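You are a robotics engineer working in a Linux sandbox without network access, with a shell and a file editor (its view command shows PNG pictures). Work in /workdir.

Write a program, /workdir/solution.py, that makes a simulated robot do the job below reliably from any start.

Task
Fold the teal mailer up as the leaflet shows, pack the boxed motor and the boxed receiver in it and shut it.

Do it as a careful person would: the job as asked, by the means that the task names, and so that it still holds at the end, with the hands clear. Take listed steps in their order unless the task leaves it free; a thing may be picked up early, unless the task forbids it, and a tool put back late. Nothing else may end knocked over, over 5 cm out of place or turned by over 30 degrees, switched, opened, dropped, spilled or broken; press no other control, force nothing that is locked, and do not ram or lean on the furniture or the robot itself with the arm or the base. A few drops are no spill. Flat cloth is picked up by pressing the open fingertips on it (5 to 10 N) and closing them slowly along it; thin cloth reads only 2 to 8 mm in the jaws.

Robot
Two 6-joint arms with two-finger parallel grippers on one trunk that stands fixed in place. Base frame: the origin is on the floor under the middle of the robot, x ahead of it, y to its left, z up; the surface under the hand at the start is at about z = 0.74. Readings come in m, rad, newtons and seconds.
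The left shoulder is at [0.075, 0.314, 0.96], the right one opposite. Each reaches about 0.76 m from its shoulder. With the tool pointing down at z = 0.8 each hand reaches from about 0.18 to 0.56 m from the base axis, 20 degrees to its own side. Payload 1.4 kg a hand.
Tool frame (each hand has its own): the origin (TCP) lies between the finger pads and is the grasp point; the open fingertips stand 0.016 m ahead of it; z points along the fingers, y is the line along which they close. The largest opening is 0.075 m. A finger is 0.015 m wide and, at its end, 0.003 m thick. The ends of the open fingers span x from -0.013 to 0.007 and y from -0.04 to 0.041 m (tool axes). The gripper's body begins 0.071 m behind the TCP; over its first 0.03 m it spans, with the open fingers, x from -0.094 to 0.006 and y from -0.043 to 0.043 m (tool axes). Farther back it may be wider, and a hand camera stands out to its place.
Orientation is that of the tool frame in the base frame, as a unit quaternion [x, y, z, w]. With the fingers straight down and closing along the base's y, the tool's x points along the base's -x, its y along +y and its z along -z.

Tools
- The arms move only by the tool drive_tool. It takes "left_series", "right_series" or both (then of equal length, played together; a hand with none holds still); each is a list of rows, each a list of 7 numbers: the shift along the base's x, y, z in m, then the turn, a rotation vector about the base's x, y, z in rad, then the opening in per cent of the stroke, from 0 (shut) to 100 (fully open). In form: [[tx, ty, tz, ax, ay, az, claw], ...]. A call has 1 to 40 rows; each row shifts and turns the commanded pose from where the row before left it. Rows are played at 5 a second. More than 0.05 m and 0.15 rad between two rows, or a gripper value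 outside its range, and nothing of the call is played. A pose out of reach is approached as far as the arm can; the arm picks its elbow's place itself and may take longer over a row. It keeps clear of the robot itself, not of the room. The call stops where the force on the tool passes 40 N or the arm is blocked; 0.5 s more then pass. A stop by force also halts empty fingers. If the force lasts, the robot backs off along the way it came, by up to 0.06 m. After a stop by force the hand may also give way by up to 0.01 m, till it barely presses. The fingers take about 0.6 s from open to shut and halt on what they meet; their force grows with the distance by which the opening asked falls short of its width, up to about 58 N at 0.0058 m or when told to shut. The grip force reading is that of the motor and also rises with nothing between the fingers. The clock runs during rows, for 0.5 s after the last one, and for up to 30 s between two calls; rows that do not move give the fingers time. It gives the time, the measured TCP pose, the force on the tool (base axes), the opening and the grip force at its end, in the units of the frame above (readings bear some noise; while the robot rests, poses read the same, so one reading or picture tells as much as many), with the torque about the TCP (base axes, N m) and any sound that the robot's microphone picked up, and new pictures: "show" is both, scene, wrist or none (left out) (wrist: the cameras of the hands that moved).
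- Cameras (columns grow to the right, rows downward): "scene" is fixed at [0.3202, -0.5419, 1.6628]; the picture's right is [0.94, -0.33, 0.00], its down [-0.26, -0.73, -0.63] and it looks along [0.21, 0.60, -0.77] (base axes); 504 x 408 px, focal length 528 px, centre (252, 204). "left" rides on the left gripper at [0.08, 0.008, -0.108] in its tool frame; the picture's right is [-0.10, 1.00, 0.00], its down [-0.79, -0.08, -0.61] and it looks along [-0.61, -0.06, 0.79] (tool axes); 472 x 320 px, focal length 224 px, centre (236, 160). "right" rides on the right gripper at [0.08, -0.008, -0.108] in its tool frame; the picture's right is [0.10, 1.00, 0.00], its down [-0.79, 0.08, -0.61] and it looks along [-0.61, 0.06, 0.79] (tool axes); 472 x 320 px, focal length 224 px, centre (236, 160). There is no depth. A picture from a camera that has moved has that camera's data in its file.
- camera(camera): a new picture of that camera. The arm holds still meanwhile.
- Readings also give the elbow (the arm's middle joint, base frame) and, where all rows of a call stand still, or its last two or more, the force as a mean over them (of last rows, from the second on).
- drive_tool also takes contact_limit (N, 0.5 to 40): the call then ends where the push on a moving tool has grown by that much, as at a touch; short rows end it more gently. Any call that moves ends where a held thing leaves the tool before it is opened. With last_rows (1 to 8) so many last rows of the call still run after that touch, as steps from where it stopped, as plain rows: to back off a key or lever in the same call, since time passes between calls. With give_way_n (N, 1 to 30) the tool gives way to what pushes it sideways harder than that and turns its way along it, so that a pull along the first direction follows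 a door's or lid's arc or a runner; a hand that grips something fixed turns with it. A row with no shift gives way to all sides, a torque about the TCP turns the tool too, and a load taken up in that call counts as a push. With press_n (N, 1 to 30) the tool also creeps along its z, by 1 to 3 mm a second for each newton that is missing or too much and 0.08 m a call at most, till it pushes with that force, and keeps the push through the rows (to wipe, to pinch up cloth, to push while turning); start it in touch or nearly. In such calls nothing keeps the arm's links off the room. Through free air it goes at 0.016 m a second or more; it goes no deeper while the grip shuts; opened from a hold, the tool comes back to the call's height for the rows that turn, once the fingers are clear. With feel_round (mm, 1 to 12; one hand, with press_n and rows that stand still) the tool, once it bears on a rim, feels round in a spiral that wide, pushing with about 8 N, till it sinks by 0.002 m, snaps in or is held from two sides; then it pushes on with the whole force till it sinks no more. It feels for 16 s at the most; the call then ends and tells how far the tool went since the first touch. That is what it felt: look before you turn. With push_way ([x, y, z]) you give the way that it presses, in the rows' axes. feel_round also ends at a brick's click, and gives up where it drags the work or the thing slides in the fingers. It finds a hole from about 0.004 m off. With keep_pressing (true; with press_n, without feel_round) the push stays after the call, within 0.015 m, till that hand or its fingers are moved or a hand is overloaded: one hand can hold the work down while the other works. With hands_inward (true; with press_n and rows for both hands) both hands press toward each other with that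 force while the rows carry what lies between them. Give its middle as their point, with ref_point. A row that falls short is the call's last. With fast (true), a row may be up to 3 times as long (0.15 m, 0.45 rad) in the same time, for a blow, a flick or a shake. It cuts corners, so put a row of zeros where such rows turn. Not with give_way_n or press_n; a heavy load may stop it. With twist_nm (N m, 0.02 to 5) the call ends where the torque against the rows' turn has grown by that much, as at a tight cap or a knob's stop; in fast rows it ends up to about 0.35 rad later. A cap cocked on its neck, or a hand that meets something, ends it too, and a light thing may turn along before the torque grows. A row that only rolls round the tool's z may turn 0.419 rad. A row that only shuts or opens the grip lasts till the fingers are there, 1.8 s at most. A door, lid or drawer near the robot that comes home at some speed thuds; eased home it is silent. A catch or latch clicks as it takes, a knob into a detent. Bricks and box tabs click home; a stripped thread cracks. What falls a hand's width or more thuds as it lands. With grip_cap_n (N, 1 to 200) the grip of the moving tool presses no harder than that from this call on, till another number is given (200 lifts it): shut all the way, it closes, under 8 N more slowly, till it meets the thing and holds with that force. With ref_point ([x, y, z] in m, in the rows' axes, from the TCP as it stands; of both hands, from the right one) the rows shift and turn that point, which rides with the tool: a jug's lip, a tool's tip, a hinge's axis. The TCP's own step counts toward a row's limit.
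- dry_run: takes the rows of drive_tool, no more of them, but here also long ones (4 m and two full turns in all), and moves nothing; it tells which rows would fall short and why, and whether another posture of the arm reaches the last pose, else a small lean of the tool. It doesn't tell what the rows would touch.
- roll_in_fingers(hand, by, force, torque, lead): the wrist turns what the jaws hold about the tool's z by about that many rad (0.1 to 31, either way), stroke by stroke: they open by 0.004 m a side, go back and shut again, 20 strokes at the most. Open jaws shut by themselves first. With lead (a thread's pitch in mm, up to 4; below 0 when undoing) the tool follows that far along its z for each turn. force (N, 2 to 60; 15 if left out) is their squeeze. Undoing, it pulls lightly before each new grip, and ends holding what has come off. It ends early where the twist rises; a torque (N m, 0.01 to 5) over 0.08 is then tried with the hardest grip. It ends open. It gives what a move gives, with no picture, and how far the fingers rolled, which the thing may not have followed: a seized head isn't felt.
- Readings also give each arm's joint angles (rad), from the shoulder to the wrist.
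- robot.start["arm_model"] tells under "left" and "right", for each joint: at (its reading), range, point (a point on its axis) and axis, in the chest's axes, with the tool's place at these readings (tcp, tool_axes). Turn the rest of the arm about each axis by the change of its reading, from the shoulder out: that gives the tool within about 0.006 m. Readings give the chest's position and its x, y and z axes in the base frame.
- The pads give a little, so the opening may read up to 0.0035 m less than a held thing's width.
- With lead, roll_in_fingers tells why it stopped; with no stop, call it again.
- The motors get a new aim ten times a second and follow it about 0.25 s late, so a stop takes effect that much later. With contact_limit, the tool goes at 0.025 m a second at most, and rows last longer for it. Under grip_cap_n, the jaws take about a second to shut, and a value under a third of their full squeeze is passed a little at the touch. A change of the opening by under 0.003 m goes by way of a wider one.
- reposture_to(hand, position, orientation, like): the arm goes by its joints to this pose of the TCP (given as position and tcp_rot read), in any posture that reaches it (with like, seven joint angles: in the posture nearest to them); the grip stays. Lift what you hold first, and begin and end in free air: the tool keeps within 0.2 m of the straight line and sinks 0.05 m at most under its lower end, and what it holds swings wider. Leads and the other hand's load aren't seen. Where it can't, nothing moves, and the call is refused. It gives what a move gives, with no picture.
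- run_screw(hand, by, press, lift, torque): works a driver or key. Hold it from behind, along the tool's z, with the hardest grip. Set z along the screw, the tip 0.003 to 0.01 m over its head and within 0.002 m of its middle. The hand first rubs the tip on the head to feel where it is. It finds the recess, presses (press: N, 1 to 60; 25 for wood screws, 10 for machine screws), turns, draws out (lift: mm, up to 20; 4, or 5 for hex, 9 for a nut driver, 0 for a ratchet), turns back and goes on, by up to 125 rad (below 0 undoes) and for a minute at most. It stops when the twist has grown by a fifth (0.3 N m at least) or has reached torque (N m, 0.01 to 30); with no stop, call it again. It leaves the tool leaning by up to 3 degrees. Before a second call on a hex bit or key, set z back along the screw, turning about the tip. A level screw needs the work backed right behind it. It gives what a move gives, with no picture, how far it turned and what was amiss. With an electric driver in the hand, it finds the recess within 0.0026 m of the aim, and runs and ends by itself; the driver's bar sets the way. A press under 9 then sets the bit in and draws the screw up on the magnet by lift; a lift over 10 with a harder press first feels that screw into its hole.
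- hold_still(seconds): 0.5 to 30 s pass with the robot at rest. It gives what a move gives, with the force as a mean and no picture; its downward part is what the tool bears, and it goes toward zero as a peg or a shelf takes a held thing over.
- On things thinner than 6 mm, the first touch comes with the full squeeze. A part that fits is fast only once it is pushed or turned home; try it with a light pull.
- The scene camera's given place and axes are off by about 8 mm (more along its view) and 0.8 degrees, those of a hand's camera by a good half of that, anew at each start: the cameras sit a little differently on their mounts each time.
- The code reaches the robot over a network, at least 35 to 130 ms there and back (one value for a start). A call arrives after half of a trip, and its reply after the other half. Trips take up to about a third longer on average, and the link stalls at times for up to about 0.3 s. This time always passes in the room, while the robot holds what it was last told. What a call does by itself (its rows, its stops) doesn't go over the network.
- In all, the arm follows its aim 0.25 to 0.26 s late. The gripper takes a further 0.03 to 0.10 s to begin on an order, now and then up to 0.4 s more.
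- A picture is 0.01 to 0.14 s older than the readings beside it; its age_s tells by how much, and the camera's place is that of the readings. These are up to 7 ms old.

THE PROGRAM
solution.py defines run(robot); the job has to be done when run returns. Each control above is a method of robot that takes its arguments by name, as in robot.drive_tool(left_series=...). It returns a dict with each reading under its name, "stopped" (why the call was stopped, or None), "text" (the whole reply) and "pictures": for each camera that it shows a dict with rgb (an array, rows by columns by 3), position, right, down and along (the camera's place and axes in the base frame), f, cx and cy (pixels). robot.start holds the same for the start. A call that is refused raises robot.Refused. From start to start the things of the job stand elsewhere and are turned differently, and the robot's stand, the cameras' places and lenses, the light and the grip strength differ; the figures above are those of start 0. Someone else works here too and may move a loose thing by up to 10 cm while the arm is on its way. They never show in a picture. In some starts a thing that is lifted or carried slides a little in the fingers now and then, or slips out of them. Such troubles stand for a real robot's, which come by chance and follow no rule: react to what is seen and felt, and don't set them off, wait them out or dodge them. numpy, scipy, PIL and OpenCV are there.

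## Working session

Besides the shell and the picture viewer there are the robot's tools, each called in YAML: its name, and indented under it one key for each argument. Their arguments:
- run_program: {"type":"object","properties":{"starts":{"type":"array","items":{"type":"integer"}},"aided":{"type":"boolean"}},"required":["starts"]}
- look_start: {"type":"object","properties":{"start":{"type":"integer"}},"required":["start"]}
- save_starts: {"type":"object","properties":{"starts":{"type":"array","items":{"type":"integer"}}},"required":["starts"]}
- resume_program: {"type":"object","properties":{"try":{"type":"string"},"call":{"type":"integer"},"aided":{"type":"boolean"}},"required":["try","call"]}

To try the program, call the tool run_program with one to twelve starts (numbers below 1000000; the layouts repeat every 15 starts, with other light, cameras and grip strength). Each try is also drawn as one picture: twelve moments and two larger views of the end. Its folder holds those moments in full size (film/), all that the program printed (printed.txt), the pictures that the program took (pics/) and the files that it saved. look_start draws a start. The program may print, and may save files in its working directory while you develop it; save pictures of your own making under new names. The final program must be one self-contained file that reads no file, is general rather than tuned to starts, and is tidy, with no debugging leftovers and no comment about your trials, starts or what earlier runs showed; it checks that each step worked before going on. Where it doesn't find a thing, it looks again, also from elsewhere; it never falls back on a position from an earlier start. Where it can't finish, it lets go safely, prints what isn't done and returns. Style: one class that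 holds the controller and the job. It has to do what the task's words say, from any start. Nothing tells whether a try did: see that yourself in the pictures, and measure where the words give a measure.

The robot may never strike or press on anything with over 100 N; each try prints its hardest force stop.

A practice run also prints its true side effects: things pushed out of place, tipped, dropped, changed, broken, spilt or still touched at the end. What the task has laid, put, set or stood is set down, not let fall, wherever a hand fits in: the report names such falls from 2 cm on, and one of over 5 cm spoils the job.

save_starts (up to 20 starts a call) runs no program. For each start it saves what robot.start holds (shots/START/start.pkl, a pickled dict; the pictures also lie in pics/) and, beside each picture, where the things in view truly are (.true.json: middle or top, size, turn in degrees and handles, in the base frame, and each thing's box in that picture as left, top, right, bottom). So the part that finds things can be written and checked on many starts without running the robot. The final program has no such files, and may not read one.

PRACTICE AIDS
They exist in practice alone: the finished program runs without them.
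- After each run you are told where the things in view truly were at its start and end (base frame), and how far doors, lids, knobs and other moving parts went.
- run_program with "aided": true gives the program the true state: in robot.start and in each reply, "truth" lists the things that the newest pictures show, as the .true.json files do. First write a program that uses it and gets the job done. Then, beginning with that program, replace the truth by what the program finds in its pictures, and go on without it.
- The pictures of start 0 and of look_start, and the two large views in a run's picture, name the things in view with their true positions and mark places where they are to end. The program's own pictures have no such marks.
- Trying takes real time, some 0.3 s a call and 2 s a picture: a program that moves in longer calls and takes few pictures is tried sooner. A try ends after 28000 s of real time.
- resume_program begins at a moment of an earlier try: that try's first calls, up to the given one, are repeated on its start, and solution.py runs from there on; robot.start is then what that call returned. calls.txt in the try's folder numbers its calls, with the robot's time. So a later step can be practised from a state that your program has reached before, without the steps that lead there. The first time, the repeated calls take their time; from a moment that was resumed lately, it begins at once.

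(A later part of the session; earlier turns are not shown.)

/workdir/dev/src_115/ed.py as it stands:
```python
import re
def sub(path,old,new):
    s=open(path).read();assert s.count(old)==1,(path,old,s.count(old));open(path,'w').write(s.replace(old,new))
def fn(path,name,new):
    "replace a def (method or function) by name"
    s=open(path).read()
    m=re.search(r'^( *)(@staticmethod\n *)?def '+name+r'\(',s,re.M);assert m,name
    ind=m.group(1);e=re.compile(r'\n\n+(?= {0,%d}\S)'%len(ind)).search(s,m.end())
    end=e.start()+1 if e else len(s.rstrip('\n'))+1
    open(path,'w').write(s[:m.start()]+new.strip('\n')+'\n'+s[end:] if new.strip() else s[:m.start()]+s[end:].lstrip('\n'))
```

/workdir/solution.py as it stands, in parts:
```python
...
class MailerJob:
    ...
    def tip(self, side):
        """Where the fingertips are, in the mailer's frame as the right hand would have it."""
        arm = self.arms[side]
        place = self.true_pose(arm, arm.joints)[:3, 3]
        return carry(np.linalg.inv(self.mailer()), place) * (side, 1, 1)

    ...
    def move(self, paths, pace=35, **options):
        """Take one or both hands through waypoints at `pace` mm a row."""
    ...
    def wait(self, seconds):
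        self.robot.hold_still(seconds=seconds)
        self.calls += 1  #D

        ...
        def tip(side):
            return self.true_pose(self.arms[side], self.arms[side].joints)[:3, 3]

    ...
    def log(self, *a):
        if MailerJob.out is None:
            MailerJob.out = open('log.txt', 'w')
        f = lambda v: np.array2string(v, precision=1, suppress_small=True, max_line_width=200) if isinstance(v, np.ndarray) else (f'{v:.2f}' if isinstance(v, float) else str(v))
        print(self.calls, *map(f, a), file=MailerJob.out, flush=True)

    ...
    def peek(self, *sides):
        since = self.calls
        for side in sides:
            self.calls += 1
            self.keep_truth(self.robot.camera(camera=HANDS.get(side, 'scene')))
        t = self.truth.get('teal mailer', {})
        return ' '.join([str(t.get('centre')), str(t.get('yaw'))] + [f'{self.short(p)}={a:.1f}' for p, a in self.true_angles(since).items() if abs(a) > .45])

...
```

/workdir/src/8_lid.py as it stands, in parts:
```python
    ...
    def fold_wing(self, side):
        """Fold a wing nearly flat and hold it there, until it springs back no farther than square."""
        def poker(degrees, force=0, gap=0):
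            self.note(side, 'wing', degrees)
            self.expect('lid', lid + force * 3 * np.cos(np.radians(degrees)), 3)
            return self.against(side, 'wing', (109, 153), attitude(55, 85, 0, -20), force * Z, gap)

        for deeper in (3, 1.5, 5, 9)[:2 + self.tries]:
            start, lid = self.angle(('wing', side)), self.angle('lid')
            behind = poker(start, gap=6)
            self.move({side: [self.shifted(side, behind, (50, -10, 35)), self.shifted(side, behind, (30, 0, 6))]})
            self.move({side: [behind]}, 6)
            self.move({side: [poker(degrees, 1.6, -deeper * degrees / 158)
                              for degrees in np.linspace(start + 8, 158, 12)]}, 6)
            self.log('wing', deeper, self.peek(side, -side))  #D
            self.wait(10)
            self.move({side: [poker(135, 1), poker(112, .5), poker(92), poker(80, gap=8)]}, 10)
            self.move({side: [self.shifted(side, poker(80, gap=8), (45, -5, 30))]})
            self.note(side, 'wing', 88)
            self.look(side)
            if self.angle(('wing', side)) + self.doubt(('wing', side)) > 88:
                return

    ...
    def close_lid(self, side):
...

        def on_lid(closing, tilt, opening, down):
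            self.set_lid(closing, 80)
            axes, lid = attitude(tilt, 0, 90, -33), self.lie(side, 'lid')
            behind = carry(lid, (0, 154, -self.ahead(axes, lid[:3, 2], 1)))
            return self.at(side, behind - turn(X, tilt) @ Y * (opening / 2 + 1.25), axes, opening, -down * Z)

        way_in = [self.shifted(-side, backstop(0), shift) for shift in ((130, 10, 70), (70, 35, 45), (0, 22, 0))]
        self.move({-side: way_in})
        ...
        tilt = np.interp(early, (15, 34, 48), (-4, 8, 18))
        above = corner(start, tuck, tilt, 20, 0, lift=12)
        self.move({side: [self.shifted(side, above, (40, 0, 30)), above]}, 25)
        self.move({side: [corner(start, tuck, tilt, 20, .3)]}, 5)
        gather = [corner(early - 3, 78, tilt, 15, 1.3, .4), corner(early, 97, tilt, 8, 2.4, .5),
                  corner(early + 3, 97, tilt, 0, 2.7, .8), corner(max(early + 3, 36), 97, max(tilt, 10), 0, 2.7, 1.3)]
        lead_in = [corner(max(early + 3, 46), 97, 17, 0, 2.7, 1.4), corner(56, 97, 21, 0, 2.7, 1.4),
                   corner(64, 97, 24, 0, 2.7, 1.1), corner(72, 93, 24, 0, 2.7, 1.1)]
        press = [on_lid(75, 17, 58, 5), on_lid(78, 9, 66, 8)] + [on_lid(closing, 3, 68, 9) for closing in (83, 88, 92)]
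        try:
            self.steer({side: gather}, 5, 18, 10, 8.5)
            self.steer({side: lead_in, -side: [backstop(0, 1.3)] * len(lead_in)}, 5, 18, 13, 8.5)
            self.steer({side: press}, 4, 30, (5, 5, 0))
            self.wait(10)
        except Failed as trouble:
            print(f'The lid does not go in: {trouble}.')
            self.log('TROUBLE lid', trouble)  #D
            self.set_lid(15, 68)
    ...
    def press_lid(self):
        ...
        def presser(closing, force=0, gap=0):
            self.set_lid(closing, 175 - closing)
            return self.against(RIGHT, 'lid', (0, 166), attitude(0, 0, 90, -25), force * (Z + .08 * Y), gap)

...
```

```bash
cd /workdir; for d in runs/116_start*; do echo -n "${d#runs/116_start} "; awk '/MARK s7/{f=1} f&&/steer 1/{print} /MARK s8/{f=0}' $d/log.txt | sed -E 's/.*steer 1 \[ *[-0-9.]+ +([-0-9]+)[.0-9]* +([-0-9]+)[.0-9]* *\].*lid=([-0-9]*).*tuck=([-0-9]*).*/\1,\2 \3\/\4/' | cut -c1-40 | tr '\n' '|' | tr -s ' '; echo; done; grep -c "TRY square" runs/11[456]_start*/log.txt | sed 's/runs.//;s/.log.txt//' | tr '\n' ' '
```

```text
100 -1,0 17/80|1,0 23/95|1,1 26/98|0,-0 43/100|0,-1 52/101|-0,-1 62/102|2,1 44/77|2,2 49/91|0,1 50/95|1,3 51/95|2,3 59/94|1,0 67/93|-1,-0 72/97|-4,-3 75/102|-5,-0 78/84|-9,0 78/84|1,10 102/75|1,6 102/75|0,2 102/75|
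101 -0,1 16/82|0,1 21/96|-3,-0 20/99|-2,-0 41/100|-2,-3 49/100|0,0 64/96|-0,2 74/93|-2,-1 78/91|-7,-0 78/85|-9,-1 77/84|3,11 102/75|3,6 102/75|2,2 102/75|
103 0,1 19/77|1,1 24/93|-2,0 24/96|-3,-3 39/97|-1,-1 50/100|-0,0 51/100|-0,0 63/97|1,1 43/76|2,2 48/90|-0,0 49/93|0,0 49/93|2,4 58/92|1,-0 65/92|-1,0 71/93|-3,-2 76/93|-6,-0 77/83|-9,0 76/83|4,13 102/75|3,8 102/75|2,4 102/74|
104 -0,1 18/81|2,2 24/96|-0,1 23/99|-3,-3 39/101|-2,-2 50/102|0,1 66/96|0,1 75/93|-2,-0 80/90|-7,0 81/83|6,15 103/74|5,11 103/74|3,6 103/74|2,2 103/74|
90 -0,2 20/83|2,0 25/96|1,0 25/99|-2,-2 42/101|1,2 57/100|0,-0 66/97|-2,-1 73/95|-4,-2 79/95|-6,1 84/81|8,14 104/73|6,9 104/73|4,5 104/72|4,1 104/72|
91 0,2 15/84|2,2 21/98|-2,0 20/101|-3,-3 38/102|-2,-3 48/103|2,3 67/95|-0,1 74/93|-2,-0 79/91|-8,0 79/85|6,15 102/75|5,11 102/75|3,6 102/75|3,3 102/74|
93 -0,-0 16/81|1,1 21/97|-4,0 20/101|-3,-3 37/102|-4,-4 46/104|-0,1 64/98|-1,-0 71/94|-2,-0 78/91|-6,-0 78/84|7,16 103/74|5,12 103/74|3,8 103/74|3,4 103/74|
95 -0,-0 19/79|1,-0 24/97|0,1 27/100|0,-0 44/100|2,1 57/97|0,-1 66/97|-1,1 76/97|-2,-2 80/94|-7,0 82/84|6,13 103/74|4,8 103/74|3,4 103/74|2,0 103/73|
96 -1,1 17/80|0,-0 22/94|-0,2 24/99|-3,-3 40/100|-4,-3 50/101|-0,-2 63/96|2,6 81/85|-0,0 82/86|-7,0 81/84|7,14 103/74|5,10 103/74|3,5 103/74|3,2 103/74|
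98 -1,1 17/83|-0,-0 22/98|2,3 26/101|-2,-2 40/103|-1,-1 51/105|-2,-2 60/106|-2,-1 68/106|-5,-3 74/104|-5,0 81/84|0,9 96/79|2,10 102/74|1,6 102/74|0,2 103/74|
114_start46:1 114_start47:1 114_start49:1 114_start53:1 114_start56:1 114_start58:1 114_start70:1 114_start74:1 115_start75:1 115_start77:1 115_start78:1 115_start79:1 115_start80:0 115_start81:1 115_start82:1 115_start84:1 115_start87:1 115_start88:1 116_start100:1 116_start101:1 116_start103:1 116_start104:1 116_start90:3 116_start91:1 116_start93:1 116_start95:1 116_start96:1 116_start98:1 
```

```bash
cd /workdir/src; python3 - <<'E'
from ed import *
sub('8_lid.py','''        def on_lid(closing, tilt, opening, down):''','''        def on_lid(closing, tilt, opening, down, forward=0):''')
sub('8_lid.py','''axes, opening, -down * Z)

        way_in''','''axes, opening, (0, -forward, -down))

        way_in''')
sub('8_lid.py','''        press = [on_lid(75, 17, 58, 5), on_lid(78, 9, 66, 8)] + [on_lid(closing, 3, 68, 9) for closing in (83, 88, 92)]
''','''        press = [on_lid(75, 17, 58, 5), on_lid(78, 9, 66, 8), on_lid(83, 3, 68, 9)]
''')
sub('8_lid.py','''            self.wait(10)
        except''','''            self.move({side: [on_lid(88, 3, 68, 9, 1), on_lid(92, 3, 68, 8, 1.3)]}, 4)
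            self.log('lid down', self.tip(side), self.peek(side))  #D
            self.wait(10)
        except''')
sub('8_lid.py','''force * (Z + .08 * Y)''','''force * (Z + .18 * Y)''')
E
./mk.py final; awk 'length>120' ../solution.py; wc -l ../solution.py; python3 -c "import ast;ast.parse(open('/workdir/solution.py').read())"; grep -n "self.log\|peek\|truth\|pickle\|open(\|#D\|self.calls\|mark(" ../solution.py; cat mk.py; cat 9_tail.py
```

```text
2116 ../solution.py
#!/usr/bin/env python3
"""mk.py final | mk.py [exp.py] [RUN mark]"""
import sys,glob,base64,zlib,os,pickle
os.chdir('/workdir/src');a=sys.argv[1:]
parts=sorted(glob.glob('[0-8]*_*.py'));body='\n'.join(open(p).read().strip('\n')+'\n' for p in parts)+'\n'
if a==['final']:
    s=''.join(l for l in (body+open('9_tail.py').read()).splitlines(True) if not l.rstrip().endswith('#D'))
else:
    s=body+open('dev.py').read()
    if a and a[0].endswith('.py'): s+='\n'+open('x/lib.py').read()+open('x/'+a.pop(0)).read()
    else: s+='\ndef exp(job): job.run()\n'
    if a:
        d=glob.glob(f'/workdir/runs/{a[0]}*')[0];raw=open(f'{d}/mark_{a[1]}.pkl','rb').read()
        s+=f'''
def run(robot):
    import pickle,zlib,base64
    job=MailerJob.__new__(MailerJob);vars(job).update(pickle.loads(zlib.decompress(base64.b64decode({base64.b64encode(zlib.compress(raw))!r}))))
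    job.robot,job.reading=robot,robot.start;job.build_blank();job.hand_corners=np.vstack(job.hand_shape(STROKE))
    for arm in job.arms.values(): arm.limits[2]=ELBOW_RANGE
    for arm in job.arms.values(): job.read_arm(arm)
    exp(job)
'''
        print('resume',d[9:],pickle.loads(raw)['calls'])
    else: s+='\ndef run(robot):\n    exp(MailerJob(robot))\n'
compile(s,'solution.py','exec')
open(os.environ.get('OUT','/workdir/solution.py'),'w').write(s)

def run(robot):
    MailerJob(robot).run()
```

run_program:
  starts: [300,302,304,306,307,309,311,312,313,314]

```text
start 300: the program ran to its end; ended at 509 s after 252 calls; force stops 1, the hardest at 40 N; side effects: none; picture: runs/117_start300/film.png
truly, at the start (base frame, m): teal mailer middle [0.445, 0.081, 0.741], turned -65.0 degrees; boxed motor middle [0.509, 0.268, 0.75], turned 137.0 degrees; teal mailer inside top [0.449, 0.082, 0.743], turned -65.0 degrees; boxed receiver middle [0.626, -0.143, 0.748], turned 17.0 degrees; guard post middle [0.44, -0.46, 0.784], turned -90.0 degrees; guard post middle [0.44, -0.505, 0.784], turned -90.0 degrees; guard post middle [0.44, -0.415, 0.784], turned -90.0 degrees; red thumb nut middle [0.366, -0.455, 0.747], turned -90.0 degrees; brass spacer block middle [0.366, -0.535, 0.746], turned -87.0 degrees; red thumb nut middle [0.366, -0.403, 0.747], turned -90.0 degrees; pink drone battery middle [0.37, 0.52, 0.753], turned -93.0 degrees; stubby aerial middle [0.368, 0.61, 0.761], turned -90.0 degrees; load cell middle [0.366, -0.696, 0.753], turned -90.0 degrees; guard ring middle [0.584, -0.467, 0.748], turned 0.0 degrees; purple thumb nut middle [0.368, 0.663, 0.748], turned -90.0 degrees; steel bed middle [0.538, -0.695, 0.768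], turned -90.0 degrees
truly, at the end (base frame, m): teal mailer middle [0.384, 0.055, 0.754], turned -81.0 degrees; boxed motor middle [0.496, 0.293, 0.75], turned 76.0 degrees; teal mailer inside top [0.388, 0.055, 0.754], turned -81.0 degrees; boxed receiver middle [0.626, -0.143, 0.748], turned 17.0 degrees; teal mailer left front ear middle [0.322, 0.145, 0.793], turned to -0.9 degrees (shut 90.0, open 0.0); teal mailer right front ear middle [0.354, -0.05, 0.793], turned to 0.5 degrees (shut 90.0, open 0.0); teal mailer left inner wall middle [0.357, 0.227, 0.755], turned to 0.2 degrees (shut 90.0, open 0.0); teal mailer left wall top middle [0.362, 0.197, 0.754], turned to 0.4 degrees (shut 90.0, open 0.0); teal mailer front wall middle [0.338, 0.047, 0.794], turned to 65.6 degrees (shut 90.0, open 0.0); teal mailer left outer wall middle [0.367, 0.165, 0.754], turned to 0.5 degrees (shut 90.0, open 0.0); teal mailer right wall top middle [0.407, -0.087, 0.754], turned to 0.3 degrees (shut 90.0, open 0.0); teal mailer right inner wall middle [0.412, -0.118, 0.755], turned to -0.0 degrees (shut 90.0, open 0.0); teal mailer right outer wall middle [0.402, -0.056, 0.754], turned to 0.3 degrees (shut 90.0, open 0.0); teal mailer left back ear middle [0.437, 0.163, 0.742], turned to 0.0 degrees (shut 90.0, open 0.0); teal mailer right back ear middle [0.469, -0.031, 0.749], turned to 21.7 degrees (shut 90.0, open 0.0); teal mailer left lid wing middle [0.51, 0.168, 0.748], turned to -0.2 degrees (shut 90.0, open 0.0)
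truly, parts that move: teal mailer left front ear turns from 90 (shut) to 0 (open) degrees: 0 at the start, -4.8 to 0 on the way, -0.9 at the end; teal mailer left inner wall turns from 90 (shut) to 0 (open) degrees: -0 at the start, -0 to 0.3 on the way, 0.2 at the end; teal mailer left wall top turns from 90 (shut) to 0 (open) degrees: -0 at the start, -0 to 0.5 on the way, 0.4 at the end; teal mailer left outer wall turns from 90 (shut) to 0 (open) degrees: 0 at the start, 0 to 0.9 on the way, 0.5 at the end; teal mailer left back ear turns from 90 (shut) to 0 (open) degrees: 0 at the start, -0.1 to 0.5 on the way, 0 at the end; teal mailer front wall turns from 90 (shut) to 0 (open) degrees: -0 at the start, -0 to 137.1 on the way, 65.6 at the end; teal mailer right front ear turns from 90 (shut) to 0 (open) degrees: -0 at the start, -4.8 to 1.5 on the way, 0.5 at the end; teal mailer back wall turns from 90 (shut) to 0 (open) degrees: -0 at the start, -0 to 98.8 on the way, 15.6 at the end
While trying to fold the right ears in: an arm was stopped on its way.
Stopped: could not fold the right ears in. Not done: fold the ears; raise the side walls; lock the side walls; pack the boxes; fold the wings and the tuck flap; shut the lid; square the mailer

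start 302: the program ran to its end; ended at 954 s after 456 calls; force stops 0; side effects: none; picture: runs/117_start302/film.png
truly, at the start (base frame, m): teal mailer middle [0.474, 0.051, 0.741], turned -51.0 degrees; boxed motor middle [0.395, 0.311, 0.75], turned 159.0 degrees; teal mailer inside top [0.477, 0.054, 0.743], turned -51.0 degrees; boxed receiver middle [0.536, -0.211, 0.748], turned 97.0 degrees; red thumb nut middle [0.416, -0.405, 0.747], turned -90.0 degrees; brass spacer block middle [0.416, -0.485, 0.746], turned -87.0 degrees; red thumb nut middle [0.416, -0.353, 0.747], turned -90.0 degrees; guard post middle [0.49, -0.455, 0.784], turned -90.0 degrees; guard post middle [0.49, -0.41, 0.784], turned -90.0 degrees; pink drone battery middle [0.42, 0.57, 0.753], turned -93.0 degrees; guard post middle [0.49, -0.365, 0.784], turned -90.0 degrees; stubby aerial middle [0.418, 0.66, 0.761], turned -90.0 degrees; load cell middle [0.416, -0.646, 0.753], turned -90.0 degrees; purple thumb nut middle [0.418, 0.713, 0.748], turned -90.0 degrees; yellow push-on propeller middle [0.548, 0.558, 0.748], turned -39.0 degrees; teal mailer left inner wall middle [0.364, 0.187, 0.741], turned to -0.0 degrees (shut 90.0, open 0.0)
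truly, at the end (base frame, m): teal mailer right wall top middle [0.4, -0.081, 0.799], turned to 87.4 degrees (shut 90.0, open 0.0); teal mailer left wall top middle [0.362, 0.075, 0.799], turned to 88.5 degrees (shut 90.0, open 0.0); teal mailer right outer wall middle [0.401, -0.084, 0.77], turned to 89.5 degrees (shut 90.0, open 0.0); teal mailer right lid wing middle [0.401, -0.071, 0.778], turned to 92.7 degrees (shut 90.0, open 0.0); teal mailer right inner wall middle [0.399, -0.077, 0.771], turned to 91.8 degrees (shut 90.0, open 0.0); teal mailer left lid wing middle [0.367, 0.067, 0.778], turned to 92.3 degrees (shut 90.0, open 0.0); teal mailer left outer wall middle [0.361, 0.078, 0.77], turned to 89.5 degrees (shut 90.0, open 0.0); teal mailer left inner wall middle [0.363, 0.071, 0.771], turned to 90.8 degrees (shut 90.0, open 0.0); teal mailer lid middle [0.383, -0.002, 0.798], turned to 91.5 degrees (shut 90.0, open 0.0); teal mailer back wall middle [0.425, 0.008, 0.77], turned to 89.1 degrees (shut 90.0, open 0.0); teal mailer front wall middle [0.338, -0.013, 0.77], turned to 91.3 degrees (shut 90.0, open 0.0); guard post middle [0.49, -0.365, 0.784], turned -90.0 degrees; red thumb nut middle [0.416, -0.353, 0.747], turned -90.0 degrees; guard post middle [0.49, -0.41, 0.784], turned -90.0 degrees; red thumb nut middle [0.416, -0.405, 0.747], turned -90.0 degrees; guard post middle [0.49, -0.455, 0.784], turned -90.0 degrees
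truly, parts that move: teal mailer left inner wall turns from 90 (shut) to 0 (open) degrees: -0 at the start, -0 to 111 on the way, 90.8 at the end; teal mailer left wall top turns from 90 (shut) to 0 (open) degrees: -0 at the start, -0 to 90.4 on the way, 88.5 at the end; teal mailer left outer wall turns from 90 (shut) to 0 (open) degrees: -0 at the start, -0 to 91.5 on the way, 89.5 at the end; teal mailer left front ear turns from 90 (shut) to 0 (open) degrees: -0 at the start, -6.6 to 165.3 on the way, 89.4 at the end; teal mailer left back ear turns from 90 (shut) to 0 (open) degrees: 0 at the start, 0 to 148.7 on the way, 89.3 at the end; teal mailer right front ear turns from 90 (shut) to 0 (open) degrees: -0 at the start, -6.6 to 161.6 on the way, 89.4 at the end; teal mailer front wall turns from 90 (shut) to 0 (open) degrees: 0 at the start, 0 to 138 on the way, 91.3 at the end; teal mailer left lid wing turns from 90 (shut) to 0 (open) degrees: 0 at the start, 0 to 155.5 on the way, 92.3 at the end
The mailer is folded, packed and shut.

start 304: the program ran to its end; ended at 93 s after 66 calls; force stops 0; side effects: none; picture: runs/117_start304/film.png
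truly, at the start (base frame, m): teal mailer middle [0.492, -0.094, 0.741], turned -33.0 degrees; boxed motor middle [0.445, 0.208, 0.75], turned -13.0 degrees; teal mailer inside top [0.494, -0.091, 0.743], turned -33.0 degrees; boxed receiver middle [0.5, -0.455, 0.748], turned -90.0 degrees; teal mailer left inner wall middle [0.346, 0.002, 0.741], turned to -0.0 degrees (shut 90.0, open 0.0); teal mailer left wall top middle [0.372, -0.015, 0.741], turned to -0.0 degrees (shut 90.0, open 0.0); teal mailer left outer wall middle [0.398, -0.032, 0.741], turned to -0.0 degrees (shut 90.0, open 0.0); red thumb nut middle [0.366, -0.553, 0.747], turned -90.0 degrees; teal mailer left back ear middle [0.449, 0.02, 0.741], turned to 0.0 degrees (shut 90.0, open 0.0); teal mailer left front ear middle [0.37, -0.099, 0.741], turned to -0.0 degrees (shut 90.0, open 0.0); red thumb nut middle [0.366, -0.605, 0.747], turned -90.0 degrees; guard post middle [0.44, -0.565, 0.784], turned -90.0 degrees; guard post middle [0.44, -0.61, 0.784], turned -90.0 degrees; teal mailer left lid wing middle [0.494, 0.077, 0.741], turned to 0.0 degrees (shut 90.0, open 0.0); brass spacer block middle [0.366, -0.685, 0.746], turned -87.0 degrees; guard post middle [0.44, -0.655, 0.784], turned -90.0 degrees
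truly, at the end (base frame, m): teal mailer middle [0.492, -0.094, 0.741], turned -33.0 degrees; boxed motor middle [0.445, 0.208, 0.75], turned -13.0 degrees; teal mailer inside top [0.494, -0.091, 0.743], turned -33.0 degrees; boxed receiver middle [0.5, -0.455, 0.748], turned -90.0 degrees; yellow push-on propeller middle [0.498, 0.358, 0.748], turned -39.0 degrees; teal mailer left lid wing middle [0.494, 0.077, 0.741], turned to 0.0 degrees (shut 90.0, open 0.0); teal mailer left back ear middle [0.449, 0.02, 0.741], turned to 0.0 degrees (shut 90.0, open 0.0); teal mailer tuck flap middle [0.609, 0.083, 0.741], turned to -0.0 degrees (shut 90.0, open 0.0); yellow push-on propeller middle [0.624, 0.362, 0.748], turned -8.0 degrees; teal mailer lid middle [0.572, 0.026, 0.741], turned to -0.0 degrees (shut 90.0, open 0.0); teal mailer front wall middle [0.452, -0.155, 0.741], turned to 0.0 degrees (shut 90.0, open 0.0); teal mailer left inner wall middle [0.346, 0.002, 0.741], turned to -0.0 degrees (shut 90.0, open 0.0); teal mailer left wall top middle [0.372, -0.015, 0.741], turned to -0.0 degrees (shut 90.0, open 0.0); teal mailer right front ear middle [0.535, -0.208, 0.741], turned to -0.0 degrees (shut 90.0, open 0.0); teal mailer left outer wall middle [0.398, -0.032, 0.741], turned to -0.0 degrees (shut 90.0, open 0.0); teal mailer left front ear middle [0.37, -0.099, 0.741], turned to -0.0 degrees (shut 90.0, open 0.0)
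truly, parts that move: teal mailer left inner wall turns from 90 (shut) to 0 (open) degrees: -0 at the start, -0 to -0 on the way, -0 at the end; teal mailer left wall top turns from 90 (shut) to 0 (open) degrees: -0 at the start, -0 to -0 on the way, -0 at the end; teal mailer left outer wall turns from 90 (shut) to 0 (open) degrees: -0 at the start, -0 to -0 on the way, -0 at the end; teal mailer left back ear turns from 90 (shut) to 0 (open) degrees: 0 at the start, 0 to 0 on the way, 0 at the end; teal mailer left front ear turns from 90 (shut) to 0 (open) degrees: -0 at the start, -0 to -0 on the way, -0 at the end; teal mailer left lid wing turns from 90 (shut) to 0 (open) degrees: 0 at the start, 0 to 0 on the way, 0 at the end; teal mailer front wall turns from 90 (shut) to 0 (open) degrees: 0 at the start, 0 to 0 on the way, 0 at the end; teal mailer right front ear turns from 90 (shut) to 0 (open) degrees: -0 at the start, -0 to -0 on the way, -0 at the end
Stopped: the motor could not be put aside. Not done: lay out the blank; raise the front and back walls; fold the ears; raise the side walls; lock the side walls; pack the boxes; fold the wings and the tuck flap; shut the lid; square the mailer

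start 306: the program ran to its end; ended at 925 s after 433 calls; force stops 0; side effects: none; picture: runs/117_start306/film.png
truly, at the start (base frame, m): teal mailer middle [0.404, -0.028, 0.741], turned -74.0 degrees; boxed motor middle [0.315, 0.216, 0.75], turned -140.0 degrees; teal mailer inside top [0.408, -0.026, 0.743], turned -74.0 degrees; boxed receiver middle [0.361, -0.377, 0.748], turned -51.0 degrees; teal mailer left front ear middle [0.308, 0.047, 0.741], turned to -0.0 degrees (shut 90.0, open 0.0); teal mailer left outer wall middle [0.373, 0.08, 0.741], turned to -0.0 degrees (shut 90.0, open 0.0); teal mailer left wall top middle [0.364, 0.111, 0.741], turned to -0.0 degrees (shut 90.0, open 0.0); teal mailer left inner wall middle [0.355, 0.14, 0.741], turned to -0.0 degrees (shut 90.0, open 0.0); teal mailer front wall middle [0.334, -0.048, 0.741], turned to 0.0 degrees (shut 90.0, open 0.0); teal mailer left back ear middle [0.445, 0.087, 0.741], turned to 0.0 degrees (shut 90.0, open 0.0); teal mailer right front ear middle [0.363, -0.143, 0.741], turned to -0.0 degrees (shut 90.0, open 0.0); teal mailer back wall middle [0.475, -0.007, 0.741], turned to -0.0 degrees (shut 90.0, open 0.0); teal mailer right outer wall middle [0.436, -0.135, 0.741], turned to -0.0 degrees (shut 90.0, open 0.0); teal mailer right wall top middle [0.444, -0.166, 0.741], turned to -0.0 degrees (shut 90.0, open 0.0); teal mailer right inner wall middle [0.453, -0.195, 0.741], turned to -0.0 degrees (shut 90.0, open 0.0); teal mailer left lid wing middle [0.517, 0.101, 0.741], turned to 0.0 degrees (shut 90.0, open 0.0)
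truly, at the end (base frame, m): teal mailer right wall top middle [0.39, -0.095, 0.799], turned to 88.7 degrees (shut 90.0, open 0.0); teal mailer left wall top middle [0.376, 0.065, 0.799], turned to 89.0 degrees (shut 90.0, open 0.0); teal mailer right lid wing middle [0.393, -0.087, 0.776], turned to 88.9 degrees (shut 90.0, open 0.0); teal mailer right outer wall middle [0.39, -0.098, 0.77], turned to 89.5 degrees (shut 90.0, open 0.0); teal mailer right inner wall middle [0.389, -0.091, 0.771], turned to 90.6 degrees (shut 90.0, open 0.0); teal mailer left lid wing middle [0.381, 0.057, 0.776], turned to 88.9 degrees (shut 90.0, open 0.0); teal mailer left outer wall middle [0.376, 0.068, 0.77], turned to 89.5 degrees (shut 90.0, open 0.0); teal mailer left inner wall middle [0.377, 0.061, 0.771], turned to 90.3 degrees (shut 90.0, open 0.0); teal mailer lid middle [0.385, -0.015, 0.797], turned to 93.4 degrees (shut 90.0, open 0.0); teal mailer back wall middle [0.428, -0.012, 0.77], turned to 89.2 degrees (shut 90.0, open 0.0); teal mailer front wall middle [0.339, -0.019, 0.77], turned to 91.3 degrees (shut 90.0, open 0.0); leaflet middle [0.742, 0.063, 0.873], turned -89.0 degrees; guard post middle [0.34, -0.465, 0.784], turned -90.0 degrees; red thumb nut middle [0.266, -0.453, 0.747], turned -90.0 degrees; yellow push-on propeller middle [0.398, 0.458, 0.748], turned -39.0 degrees; guard post middle [0.34, -0.51, 0.784], turned -90.0 degrees
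truly, parts that move: teal mailer left front ear turns from 90 (shut) to 0 (open) degrees: -0 at the start, -8 to 159.7 on the way, 89.4 at the end; teal mailer left outer wall turns from 90 (shut) to 0 (open) degrees: -0 at the start, -0 to 91 on the way, 89.5 at the end; teal mailer left wall top turns from 90 (shut) to 0 (open) degrees: -0 at the start, -0 to 91.5 on the way, 89 at the end; teal mailer left inner wall turns from 90 (shut) to 0 (open) degrees: -0 at the start, -0 to 110.4 on the way, 90.3 at the end; teal mailer front wall turns from 90 (shut) to 0 (open) degrees: 0 at the start, 0 to 138.6 on the way, 91.3 at the end; teal mailer left back ear turns from 90 (shut) to 0 (open) degrees: 0 at the start, 0 to 147.7 on the way, 89.3 at the end; teal mailer right front ear turns from 90 (shut) to 0 (open) degrees: -0 at the start, -8 to 161.4 on the way, 89.4 at the end; teal mailer back wall turns from 90 (shut) to 0 (open) degrees: -0 at the start, -0 to 98.4 on the way, 89.2 at the end
The mailer is folded, packed and shut.

start 307: the program ran to its end; ended at 959 s after 434 calls; force stops 0; side effects: none; picture: runs/117_start307/film.png
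truly, at the start (base frame, m): teal mailer middle [0.313, 0.066, 0.741], turned -102.0 degrees; boxed motor middle [0.53, 0.301, 0.75], turned -30.0 degrees; teal mailer inside top [0.317, 0.065, 0.743], turned -102.0 degrees; boxed receiver middle [0.543, -0.215, 0.748], turned -90.0 degrees; guard post middle [0.34, -0.415, 0.784], turned -90.0 degrees; guard post middle [0.34, -0.46, 0.784], turned -90.0 degrees; guard post middle [0.34, -0.505, 0.784], turned -90.0 degrees; red thumb nut middle [0.266, -0.455, 0.747], turned -90.0 degrees; red thumb nut middle [0.266, -0.403, 0.747], turned -90.0 degrees; brass spacer block middle [0.266, -0.535, 0.746], turned -87.0 degrees; pink drone battery middle [0.27, 0.52, 0.753], turned -93.0 degrees; guard ring middle [0.484, -0.467, 0.748], turned 0.0 degrees; stubby aerial middle [0.268, 0.61, 0.761], turned -90.0 degrees; yellow push-on propeller middle [0.398, 0.508, 0.748], turned -39.0 degrees; purple thumb nut middle [0.268, 0.663, 0.748], turned -90.0 degrees; load cell middle [0.266, -0.696, 0.753], turned -90.0 degrees
truly, at the end (base frame, m): teal mailer right wall top middle [0.403, -0.076, 0.799], turned to 88.3 degrees (shut 90.0, open 0.0); teal mailer left wall top middle [0.386, 0.083, 0.799], turned to 88.6 degrees (shut 90.0, open 0.0); teal mailer right outer wall middle [0.403, -0.08, 0.77], turned to 89.5 degrees (shut 90.0, open 0.0); teal mailer right lid wing middle [0.405, -0.067, 0.776], turned to 93.0 degrees (shut 90.0, open 0.0); teal mailer right inner wall middle [0.402, -0.073, 0.771], turned to 90.9 degrees (shut 90.0, open 0.0); teal mailer left lid wing middle [0.391, 0.075, 0.776], turned to 90.1 degrees (shut 90.0, open 0.0); teal mailer left outer wall middle [0.386, 0.087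, 0.77], turned to 89.5 degrees (shut 90.0, open 0.0); teal mailer left inner wall middle [0.386, 0.079, 0.771], turned to 90.6 degrees (shut 90.0, open 0.0); teal mailer lid middle [0.397, 0.004, 0.797], turned to 93.4 degrees (shut 90.0, open 0.0); teal mailer back wall middle [0.439, 0.008, 0.77], turned to 89.2 degrees (shut 90.0, open 0.0); teal mailer front wall middle [0.351, -0.001, 0.77], turned to 91.3 degrees (shut 90.0, open 0.0); leaflet middle [0.738, 0.112, 0.873], turned -87.0 degrees; guard post middle [0.34, -0.415, 0.784], turned -90.0 degrees; guard ring middle [0.484, -0.467, 0.748], turned 0.0 degrees; guard post middle [0.34, -0.46, 0.784], turned -90.0 degrees; red thumb nut middle [0.266, -0.403, 0.747], turned -90.0 degrees
truly, parts that move: teal mailer left front ear turns from 90 (shut) to 0 (open) degrees: -0 at the start, -8.2 to 160.4 on the way, 89.4 at the end; teal mailer left outer wall turns from 90 (shut) to 0 (open) degrees: -0 at the start, -0 to 91.4 on the way, 89.5 at the end; teal mailer left wall top turns from 90 (shut) to 0 (open) degrees: -0 at the start, -0 to 90.4 on the way, 88.6 at the end; teal mailer left inner wall turns from 90 (shut) to 0 (open) degrees: -0 at the start, -0 to 111.8 on the way, 90.6 at the end; teal mailer right inner wall turns from 90 (shut) to 0 (open) degrees: -0 at the start, -0 to 106.8 on the way, 90.9 at the end; teal mailer left back ear turns from 90 (shut) to 0 (open) degrees: 0 at the start, 0 to 150 on the way, 89.3 at the end; teal mailer right wall top turns from 90 (shut) to 0 (open) degrees: -0 at the start, -0 to 91.8 on the way, 88.3 at the end; teal mailer front wall turns from 90 (shut) to 0 (open) degrees: 0 at the start, 0 to 138.7 on the way, 91.3 at the end
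The mailer is folded, packed and shut.

start 309: the program ran to its end; ended at 968 s after 479 calls; force stops 0; side effects: none; picture: runs/117_start309/film.png
truly, at the start (base frame, m): teal mailer middle [0.472, -0.129, 0.741], turned -139.0 degrees; boxed motor middle [0.514, 0.189, 0.75], turned 75.0 degrees; teal mailer inside top [0.475, -0.132, 0.743], turned -139.0 degrees; boxed receiver middle [0.397, -0.391, 0.748], turned 28.0 degrees; pink drone battery middle [0.42, 0.42, 0.753], turned -93.0 degrees; purple thumb nut middle [0.418, 0.563, 0.748], turned -90.0 degrees; teal mailer right inner wall middle [0.341, -0.244, 0.741], turned to -0.0 degrees (shut 90.0, open 0.0); teal mailer right front ear middle [0.351, -0.141, 0.741], turned to -0.0 degrees (shut 90.0, open 0.0); teal mailer right wall top middle [0.364, -0.224, 0.741], turned to -0.0 degrees (shut 90.0, open 0.0); teal mailer right outer wall middle [0.388, -0.203, 0.741], turned to -0.0 degrees (shut 90.0, open 0.0); yellow push-on propeller middle [0.548, 0.408, 0.748], turned -39.0 degrees; teal mailer right back ear middle [0.445, -0.248, 0.741], turned to 0.0 degrees (shut 90.0, open 0.0); teal mailer front wall middle [0.424, -0.074, 0.741], turned to 0.0 degrees (shut 90.0, open 0.0); red push-on propeller middle [0.548, 0.533, 0.748], turned -70.0 degrees; teal mailer back wall middle [0.52, -0.183, 0.741], turned to -0.0 degrees (shut 90.0, open 0.0); teal mailer right lid wing middle [0.498, -0.298, 0.741], turned to 0.0 degrees (shut 90.0, open 0.0)
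truly, at the end (base frame, m): teal mailer right wall top middle [0.414, -0.087, 0.799], turned to 84.8 degrees (shut 90.0, open 0.0); teal mailer left wall top middle [0.397, 0.073, 0.799], turned to 86.0 degrees (shut 90.0, open 0.0); teal mailer right lid wing middle [0.415, -0.078, 0.779], turned to 88.8 degrees (shut 90.0, open 0.0); teal mailer right outer wall middle [0.414, -0.09, 0.77], turned to 89.5 degrees (shut 90.0, open 0.0); teal mailer right inner wall middle [0.413, -0.083, 0.771], turned to 94.5 degrees (shut 90.0, open 0.0); teal mailer left lid wing middle [0.4, 0.066, 0.779], turned to 88.8 degrees (shut 90.0, open 0.0); teal mailer left outer wall middle [0.396, 0.076, 0.77], turned to 89.5 degrees (shut 90.0, open 0.0); teal mailer left inner wall middle [0.397, 0.069, 0.771], turned to 93.3 degrees (shut 90.0, open 0.0); teal mailer lid middle [0.408, -0.006, 0.799], turned to 89.7 degrees (shut 90.0, open 0.0); teal mailer back wall middle [0.45, -0.002, 0.77], turned to 89.0 degrees (shut 90.0, open 0.0); teal mailer front wall middle [0.361, -0.011, 0.77], turned to 91.3 degrees (shut 90.0, open 0.0); pink drone battery middle [0.42, 0.42, 0.753], turned -93.0 degrees; yellow push-on propeller middle [0.548, 0.408, 0.748], turned -39.0 degrees; yellow push-on propeller middle [0.674, 0.412, 0.748], turned -8.0 degrees; guard post middle [0.49, -0.515, 0.784], turned -90.0 degrees; red thumb nut middle [0.416, -0.503, 0.747], turned -90.0 degrees
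truly, parts that move: teal mailer right inner wall turns from 90 (shut) to 0 (open) degrees: -0 at the start, -0 to 111.1 on the way, 94.5 at the end; teal mailer right front ear turns from 90 (shut) to 0 (open) degrees: -0 at the start, -4.7 to 162.5 on the way, 89.4 at the end; teal mailer right wall top turns from 90 (shut) to 0 (open) degrees: -0 at the start, -0 to 89.6 on the way, 84.8 at the end; teal mailer right outer wall turns from 90 (shut) to 0 (open) degrees: -0 at the start, -0.1 to 90.5 on the way, 89.5 at the end; teal mailer right back ear turns from 90 (shut) to 0 (open) degrees: 0 at the start, 0 to 148.1 on the way, 89.3 at the end; teal mailer front wall turns from 90 (shut) to 0 (open) degrees: 0 at the start, 0 to 137 on the way, 91.3 at the end; teal mailer back wall turns from 90 (shut) to 0 (open) degrees: -0 at the start, -0 to 98.9 on the way, 89 at the end; teal mailer right lid wing turns from 90 (shut) to 0 (open) degrees: 0 at the start, 0 to 145.3 on the way, 88.8 at the end
The mailer is folded, packed and shut.

start 311: the program ran to its end; ended at 939 s after 433 calls; force stops 0; side effects: none; picture: runs/117_start311/film.png
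truly, at the start (base frame, m): teal mailer middle [0.485, -0.05, 0.741], turned -88.0 degrees; boxed motor middle [0.521, 0.229, 0.75], turned -107.0 degrees; teal mailer inside top [0.489, -0.05, 0.743], turned -88.0 degrees; boxed receiver middle [0.601, -0.247, 0.748], turned -136.0 degrees; red thumb nut middle [0.416, -0.555, 0.747], turned -90.0 degrees; red thumb nut middle [0.416, -0.503, 0.747], turned -90.0 degrees; brass spacer block middle [0.416, -0.635, 0.746], turned -87.0 degrees; guard post middle [0.49, -0.56, 0.784], turned -90.0 degrees; guard post middle [0.49, -0.515, 0.784], turned -90.0 degrees; guard post middle [0.49, -0.605, 0.784], turned -90.0 degrees; stubby aerial middle [0.418, 0.51, 0.761], turned -90.0 degrees; pink drone battery middle [0.42, 0.42, 0.753], turned -93.0 degrees; purple thumb nut middle [0.418, 0.563, 0.748], turned -90.0 degrees; load cell middle [0.416, -0.796, 0.753], turned -90.0 degrees; guard ring middle [0.634, -0.567, 0.748], turned 0.0 degrees; yellow push-on propeller middle [0.548, 0.408, 0.748], turned -39.0 degrees
truly, at the end (base frame, m): teal mailer right wall top middle [0.4, -0.098, 0.799], turned to 88.4 degrees (shut 90.0, open 0.0); teal mailer left wall top middle [0.387, 0.062, 0.799], turned to 88.7 degrees (shut 90.0, open 0.0); teal mailer right outer wall middle [0.4, -0.101, 0.77], turned to 89.5 degrees (shut 90.0, open 0.0); teal mailer right lid wing middle [0.403, -0.09, 0.776], turned to 88.9 degrees (shut 90.0, open 0.0); teal mailer right inner wall middle [0.399, -0.094, 0.771], turned to 90.9 degrees (shut 90.0, open 0.0); teal mailer left lid wing middle [0.391, 0.054, 0.776], turned to 88.9 degrees (shut 90.0, open 0.0); teal mailer left outer wall middle [0.386, 0.065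, 0.77], turned to 89.5 degrees (shut 90.0, open 0.0); teal mailer left inner wall middle [0.387, 0.058, 0.771], turned to 90.6 degrees (shut 90.0, open 0.0); teal mailer lid middle [0.395, -0.018, 0.796], turned to 93.5 degrees (shut 90.0, open 0.0); teal mailer back wall middle [0.438, -0.014, 0.77], turned to 89.3 degrees (shut 90.0, open 0.0); teal mailer tuck flap middle [0.352, -0.021, 0.769], turned to 85.9 degrees (shut 90.0, open 0.0); teal mailer front wall middle [0.349, -0.022, 0.77], turned to 91.3 degrees (shut 90.0, open 0.0); pink drone battery middle [0.42, 0.42, 0.753], turned -93.0 degrees; stubby aerial middle [0.418, 0.51, 0.761], turned -90.0 degrees; leaflet middle [0.87, -0.03, 0.873], turned -83.0 degrees
truly, parts that move: teal mailer right front ear turns from 90 (shut) to 0 (open) degrees: -0 at the start, -6.5 to 151.8 on the way, 89.4 at the end; teal mailer front wall turns from 90 (shut) to 0 (open) degrees: 0 at the start, 0 to 137.9 on the way, 91.3 at the end; teal mailer left front ear turns from 90 (shut) to 0 (open) degrees: -0 at the start, -6.5 to 154.1 on the way, 89.4 at the end; teal mailer right wall top turns from 90 (shut) to 0 (open) degrees: -0 at the start, -0 to 91.5 on the way, 88.4 at the end; teal mailer left inner wall turns from 90 (shut) to 0 (open) degrees: -0 at the start, -0 to 110.5 on the way, 90.6 at the end; teal mailer right outer wall turns from 90 (shut) to 0 (open) degrees: -0 at the start, -0.1 to 90.4 on the way, 89.5 at the end; teal mailer right inner wall turns from 90 (shut) to 0 (open) degrees: -0 at the start, -0 to 111.5 on the way, 90.9 at the end; teal mailer left wall top turns from 90 (shut) to 0 (open) degrees: -0 at the start, -0 to 90.4 on the way, 88.7 at the end
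The mailer is folded, packed and shut.

start 312: the program ran to its end; ended at 947 s after 460 calls; force stops 0; side effects: none; picture: runs/117_start312/film.png
truly, at the start (base frame, m): teal mailer middle [0.383, -0.101, 0.741], turned -4.0 degrees; boxed motor middle [0.324, 0.246, 0.75], turned -78.0 degrees; teal mailer inside top [0.383, -0.097, 0.743], turned -4.0 degrees; boxed receiver middle [0.451, -0.274, 0.748], turned 162.0 degrees; teal mailer left lid wing middle [0.302, 0.05, 0.741], turned to 0.0 degrees (shut 90.0, open 0.0); guard post middle [0.34, -0.51, 0.784], turned -90.0 degrees; teal mailer lid middle [0.394, 0.043, 0.741], turned to -0.0 degrees (shut 90.0, open 0.0); guard post middle [0.34, -0.465, 0.784], turned -90.0 degrees; teal mailer tuck flap middle [0.399, 0.111, 0.741], turned to -0.0 degrees (shut 90.0, open 0.0); red thumb nut middle [0.266, -0.505, 0.747], turned -90.0 degrees; guard post middle [0.34, -0.555, 0.784], turned -90.0 degrees; teal mailer left back ear middle [0.29, -0.022, 0.741], turned to 0.0 degrees (shut 90.0, open 0.0); red thumb nut middle [0.266, -0.453, 0.747], turned -90.0 degrees; teal mailer back wall middle [0.389, -0.028, 0.741], turned to -0.0 degrees (shut 90.0, open 0.0); brass spacer block middle [0.266, -0.585, 0.746], turned -87.0 degrees; teal mailer right lid wing middle [0.486, 0.036, 0.741], turned to 0.0 degrees (shut 90.0, open 0.0)
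truly, at the end (base frame, m): teal mailer right wall top middle [0.409, -0.083, 0.799], turned to 86.7 degrees (shut 90.0, open 0.0); teal mailer left wall top middle [0.38, 0.074, 0.799], turned to 87.3 degrees (shut 90.0, open 0.0); teal mailer right outer wall middle [0.409, -0.087, 0.77], turned to 89.5 degrees (shut 90.0, open 0.0); teal mailer right lid wing middle [0.411, -0.075, 0.776], turned to 88.9 degrees (shut 90.0, open 0.0); teal mailer right inner wall middle [0.408, -0.08, 0.771], turned to 92.6 degrees (shut 90.0, open 0.0); teal mailer left lid wing middle [0.385, 0.066, 0.776], turned to 93.1 degrees (shut 90.0, open 0.0); teal mailer left outer wall middle [0.379, 0.078, 0.77], turned to 89.5 degrees (shut 90.0, open 0.0); teal mailer left inner wall middle [0.38, 0.071, 0.771], turned to 92.0 degrees (shut 90.0, open 0.0); teal mailer lid middle [0.397, -0.004, 0.796], turned to 93.4 degrees (shut 90.0, open 0.0); teal mailer back wall middle [0.438, 0.004, 0.77], turned to 89.2 degrees (shut 90.0, open 0.0); teal mailer front wall middle [0.351, -0.013, 0.77], turned to 91.3 degrees (shut 90.0, open 0.0); leaflet middle [0.759, -0.032, 0.873], turned -92.0 degrees; guard post middle [0.34, -0.465, 0.784], turned -90.0 degrees; yellow push-on propeller middle [0.524, 0.462, 0.748], turned -8.0 degrees; yellow push-on propeller middle [0.398, 0.458, 0.748], turned -39.0 degrees; red thumb nut middle [0.266, -0.453, 0.747], turned -90.0 degrees
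truly, parts that move: teal mailer left lid wing turns from 90 (shut) to 0 (open) degrees: 0 at the start, 0 to 157.1 on the way, 93.1 at the end; teal mailer lid turns from 90 (shut) to 0 (open) degrees: -0 at the start, -40.4 to 103.4 on the way, 93.4 at the end; teal mailer tuck flap turns from 90 (shut) to 0 (open) degrees: -0 at the start, -3.3 to 98.7 on the way, 85.9 at the end; teal mailer left back ear turns from 90 (shut) to 0 (open) degrees: 0 at the start, 0 to 147.2 on the way, 89.3 at the end; teal mailer back wall turns from 90 (shut) to 0 (open) degrees: -0 at the start, -0 to 98.8 on the way, 89.2 at the end; teal mailer right lid wing turns from 90 (shut) to 0 (open) degrees: 0 at the start, 0 to 147.3 on the way, 88.9 at the end; teal mailer left front ear turns from 90 (shut) to 0 (open) degrees: -0 at the start, -4.6 to 150.3 on the way, 89.4 at the end; teal mailer front wall turns from 90 (shut) to 0 (open) degrees: 0 at the start, 0 to 137 on the way, 91.3 at the end
The mailer is folded, packed and shut.

start 313: the program ran to its end; ended at 1092 s after 565 calls; force stops 0; side effects: none; picture: runs/117_start313/film.png
truly, at the start (base frame, m): teal mailer middle [0.468, -0.016, 0.741], turned 103.0 degrees; boxed motor middle [0.307, 0.187, 0.75], turned -104.0 degrees; teal mailer inside top [0.464, -0.017, 0.743], turned 103.0 degrees; boxed receiver middle [0.389, -0.21, 0.748], turned -70.0 degrees; teal mailer right inner wall middle [0.429, 0.154, 0.741], turned to -0.0 degrees (shut 90.0, open 0.0); teal mailer right wall top middle [0.436, 0.124, 0.741], turned to -0.0 degrees (shut 90.0, open 0.0); teal mailer right back ear middle [0.376, 0.065, 0.741], turned to 0.0 degrees (shut 90.0, open 0.0);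 teal mailer right outer wall middle [0.443, 0.093, 0.741], turned to -0.0 degrees (shut 90.0, open 0.0); teal mailer right lid wing middle [0.307, 0.042, 0.741], turned to 0.0 degrees (shut 90.0, open 0.0); teal mailer left lid wing middle [0.348, -0.138, 0.741], turned to 0.0 degrees (shut 90.0, open 0.0); teal mailer right front ear middle [0.515, 0.096, 0.741], turned to -0.0 degrees (shut 90.0, open 0.0); teal mailer tuck flap middle [0.261, -0.063, 0.741], turned to -0.0 degrees (shut 90.0, open 0.0); teal mailer lid middle [0.327, -0.048, 0.741], turned to -0.0 degrees (shut 90.0, open 0.0); teal mailer left back ear middle [0.421, -0.128, 0.741], turned to 0.0 degrees (shut 90.0, open 0.0); teal mailer back wall middle [0.397, -0.032, 0.741], turned to -0.0 degrees (shut 90.0, open 0.0); yellow push-on propeller middle [0.398, 0.408, 0.748], turned -39.0 degrees
truly, at the end (base frame, m): teal mailer right wall top middle [0.416, -0.082, 0.799], turned to 89.2 degrees (shut 90.0, open 0.0); teal mailer left wall top middle [0.393, 0.077, 0.799], turned to 90.0 degrees (shut 90.0, open 0.0); teal mailer right outer wall middle [0.417, -0.085, 0.77], turned to 89.5 degrees (shut 90.0, open 0.0); teal mailer right lid wing middle [0.419, -0.073, 0.776], turned to 88.9 degrees (shut 90.0, open 0.0); teal mailer right inner wall middle [0.416, -0.078, 0.771], turned to 90.1 degrees (shut 90.0, open 0.0); teal mailer left lid wing middle [0.398, 0.07, 0.776], turned to 89.0 degrees (shut 90.0, open 0.0); teal mailer left outer wall middle [0.393, 0.08, 0.77], turned to 89.5 degrees (shut 90.0, open 0.0); teal mailer left inner wall middle [0.394, 0.073, 0.771], turned to 89.2 degrees (shut 90.0, open 0.0); teal mailer lid middle [0.407, -0.002, 0.796], turned to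 93.4 degrees (shut 90.0, open 0.0); teal mailer back wall middle [0.449, 0.004, 0.77], turned to 89.3 degrees (shut 90.0, open 0.0); teal mailer front wall middle [0.361, -0.009, 0.77], turned to 91.3 degrees (shut 90.0, open 0.0); leaflet middle [0.71, -0.032, 0.873], turned -96.0 degrees; yellow push-on propeller middle [0.398, 0.408, 0.748], turned -39.0 degrees; pink drone battery middle [0.27, 0.42, 0.753], turned -93.0 degrees; guard post middle [0.34, -0.515, 0.784], turned -90.0 degrees; red push-on propeller middle [0.523, 0.545, 0.748], turned 23.0 degrees
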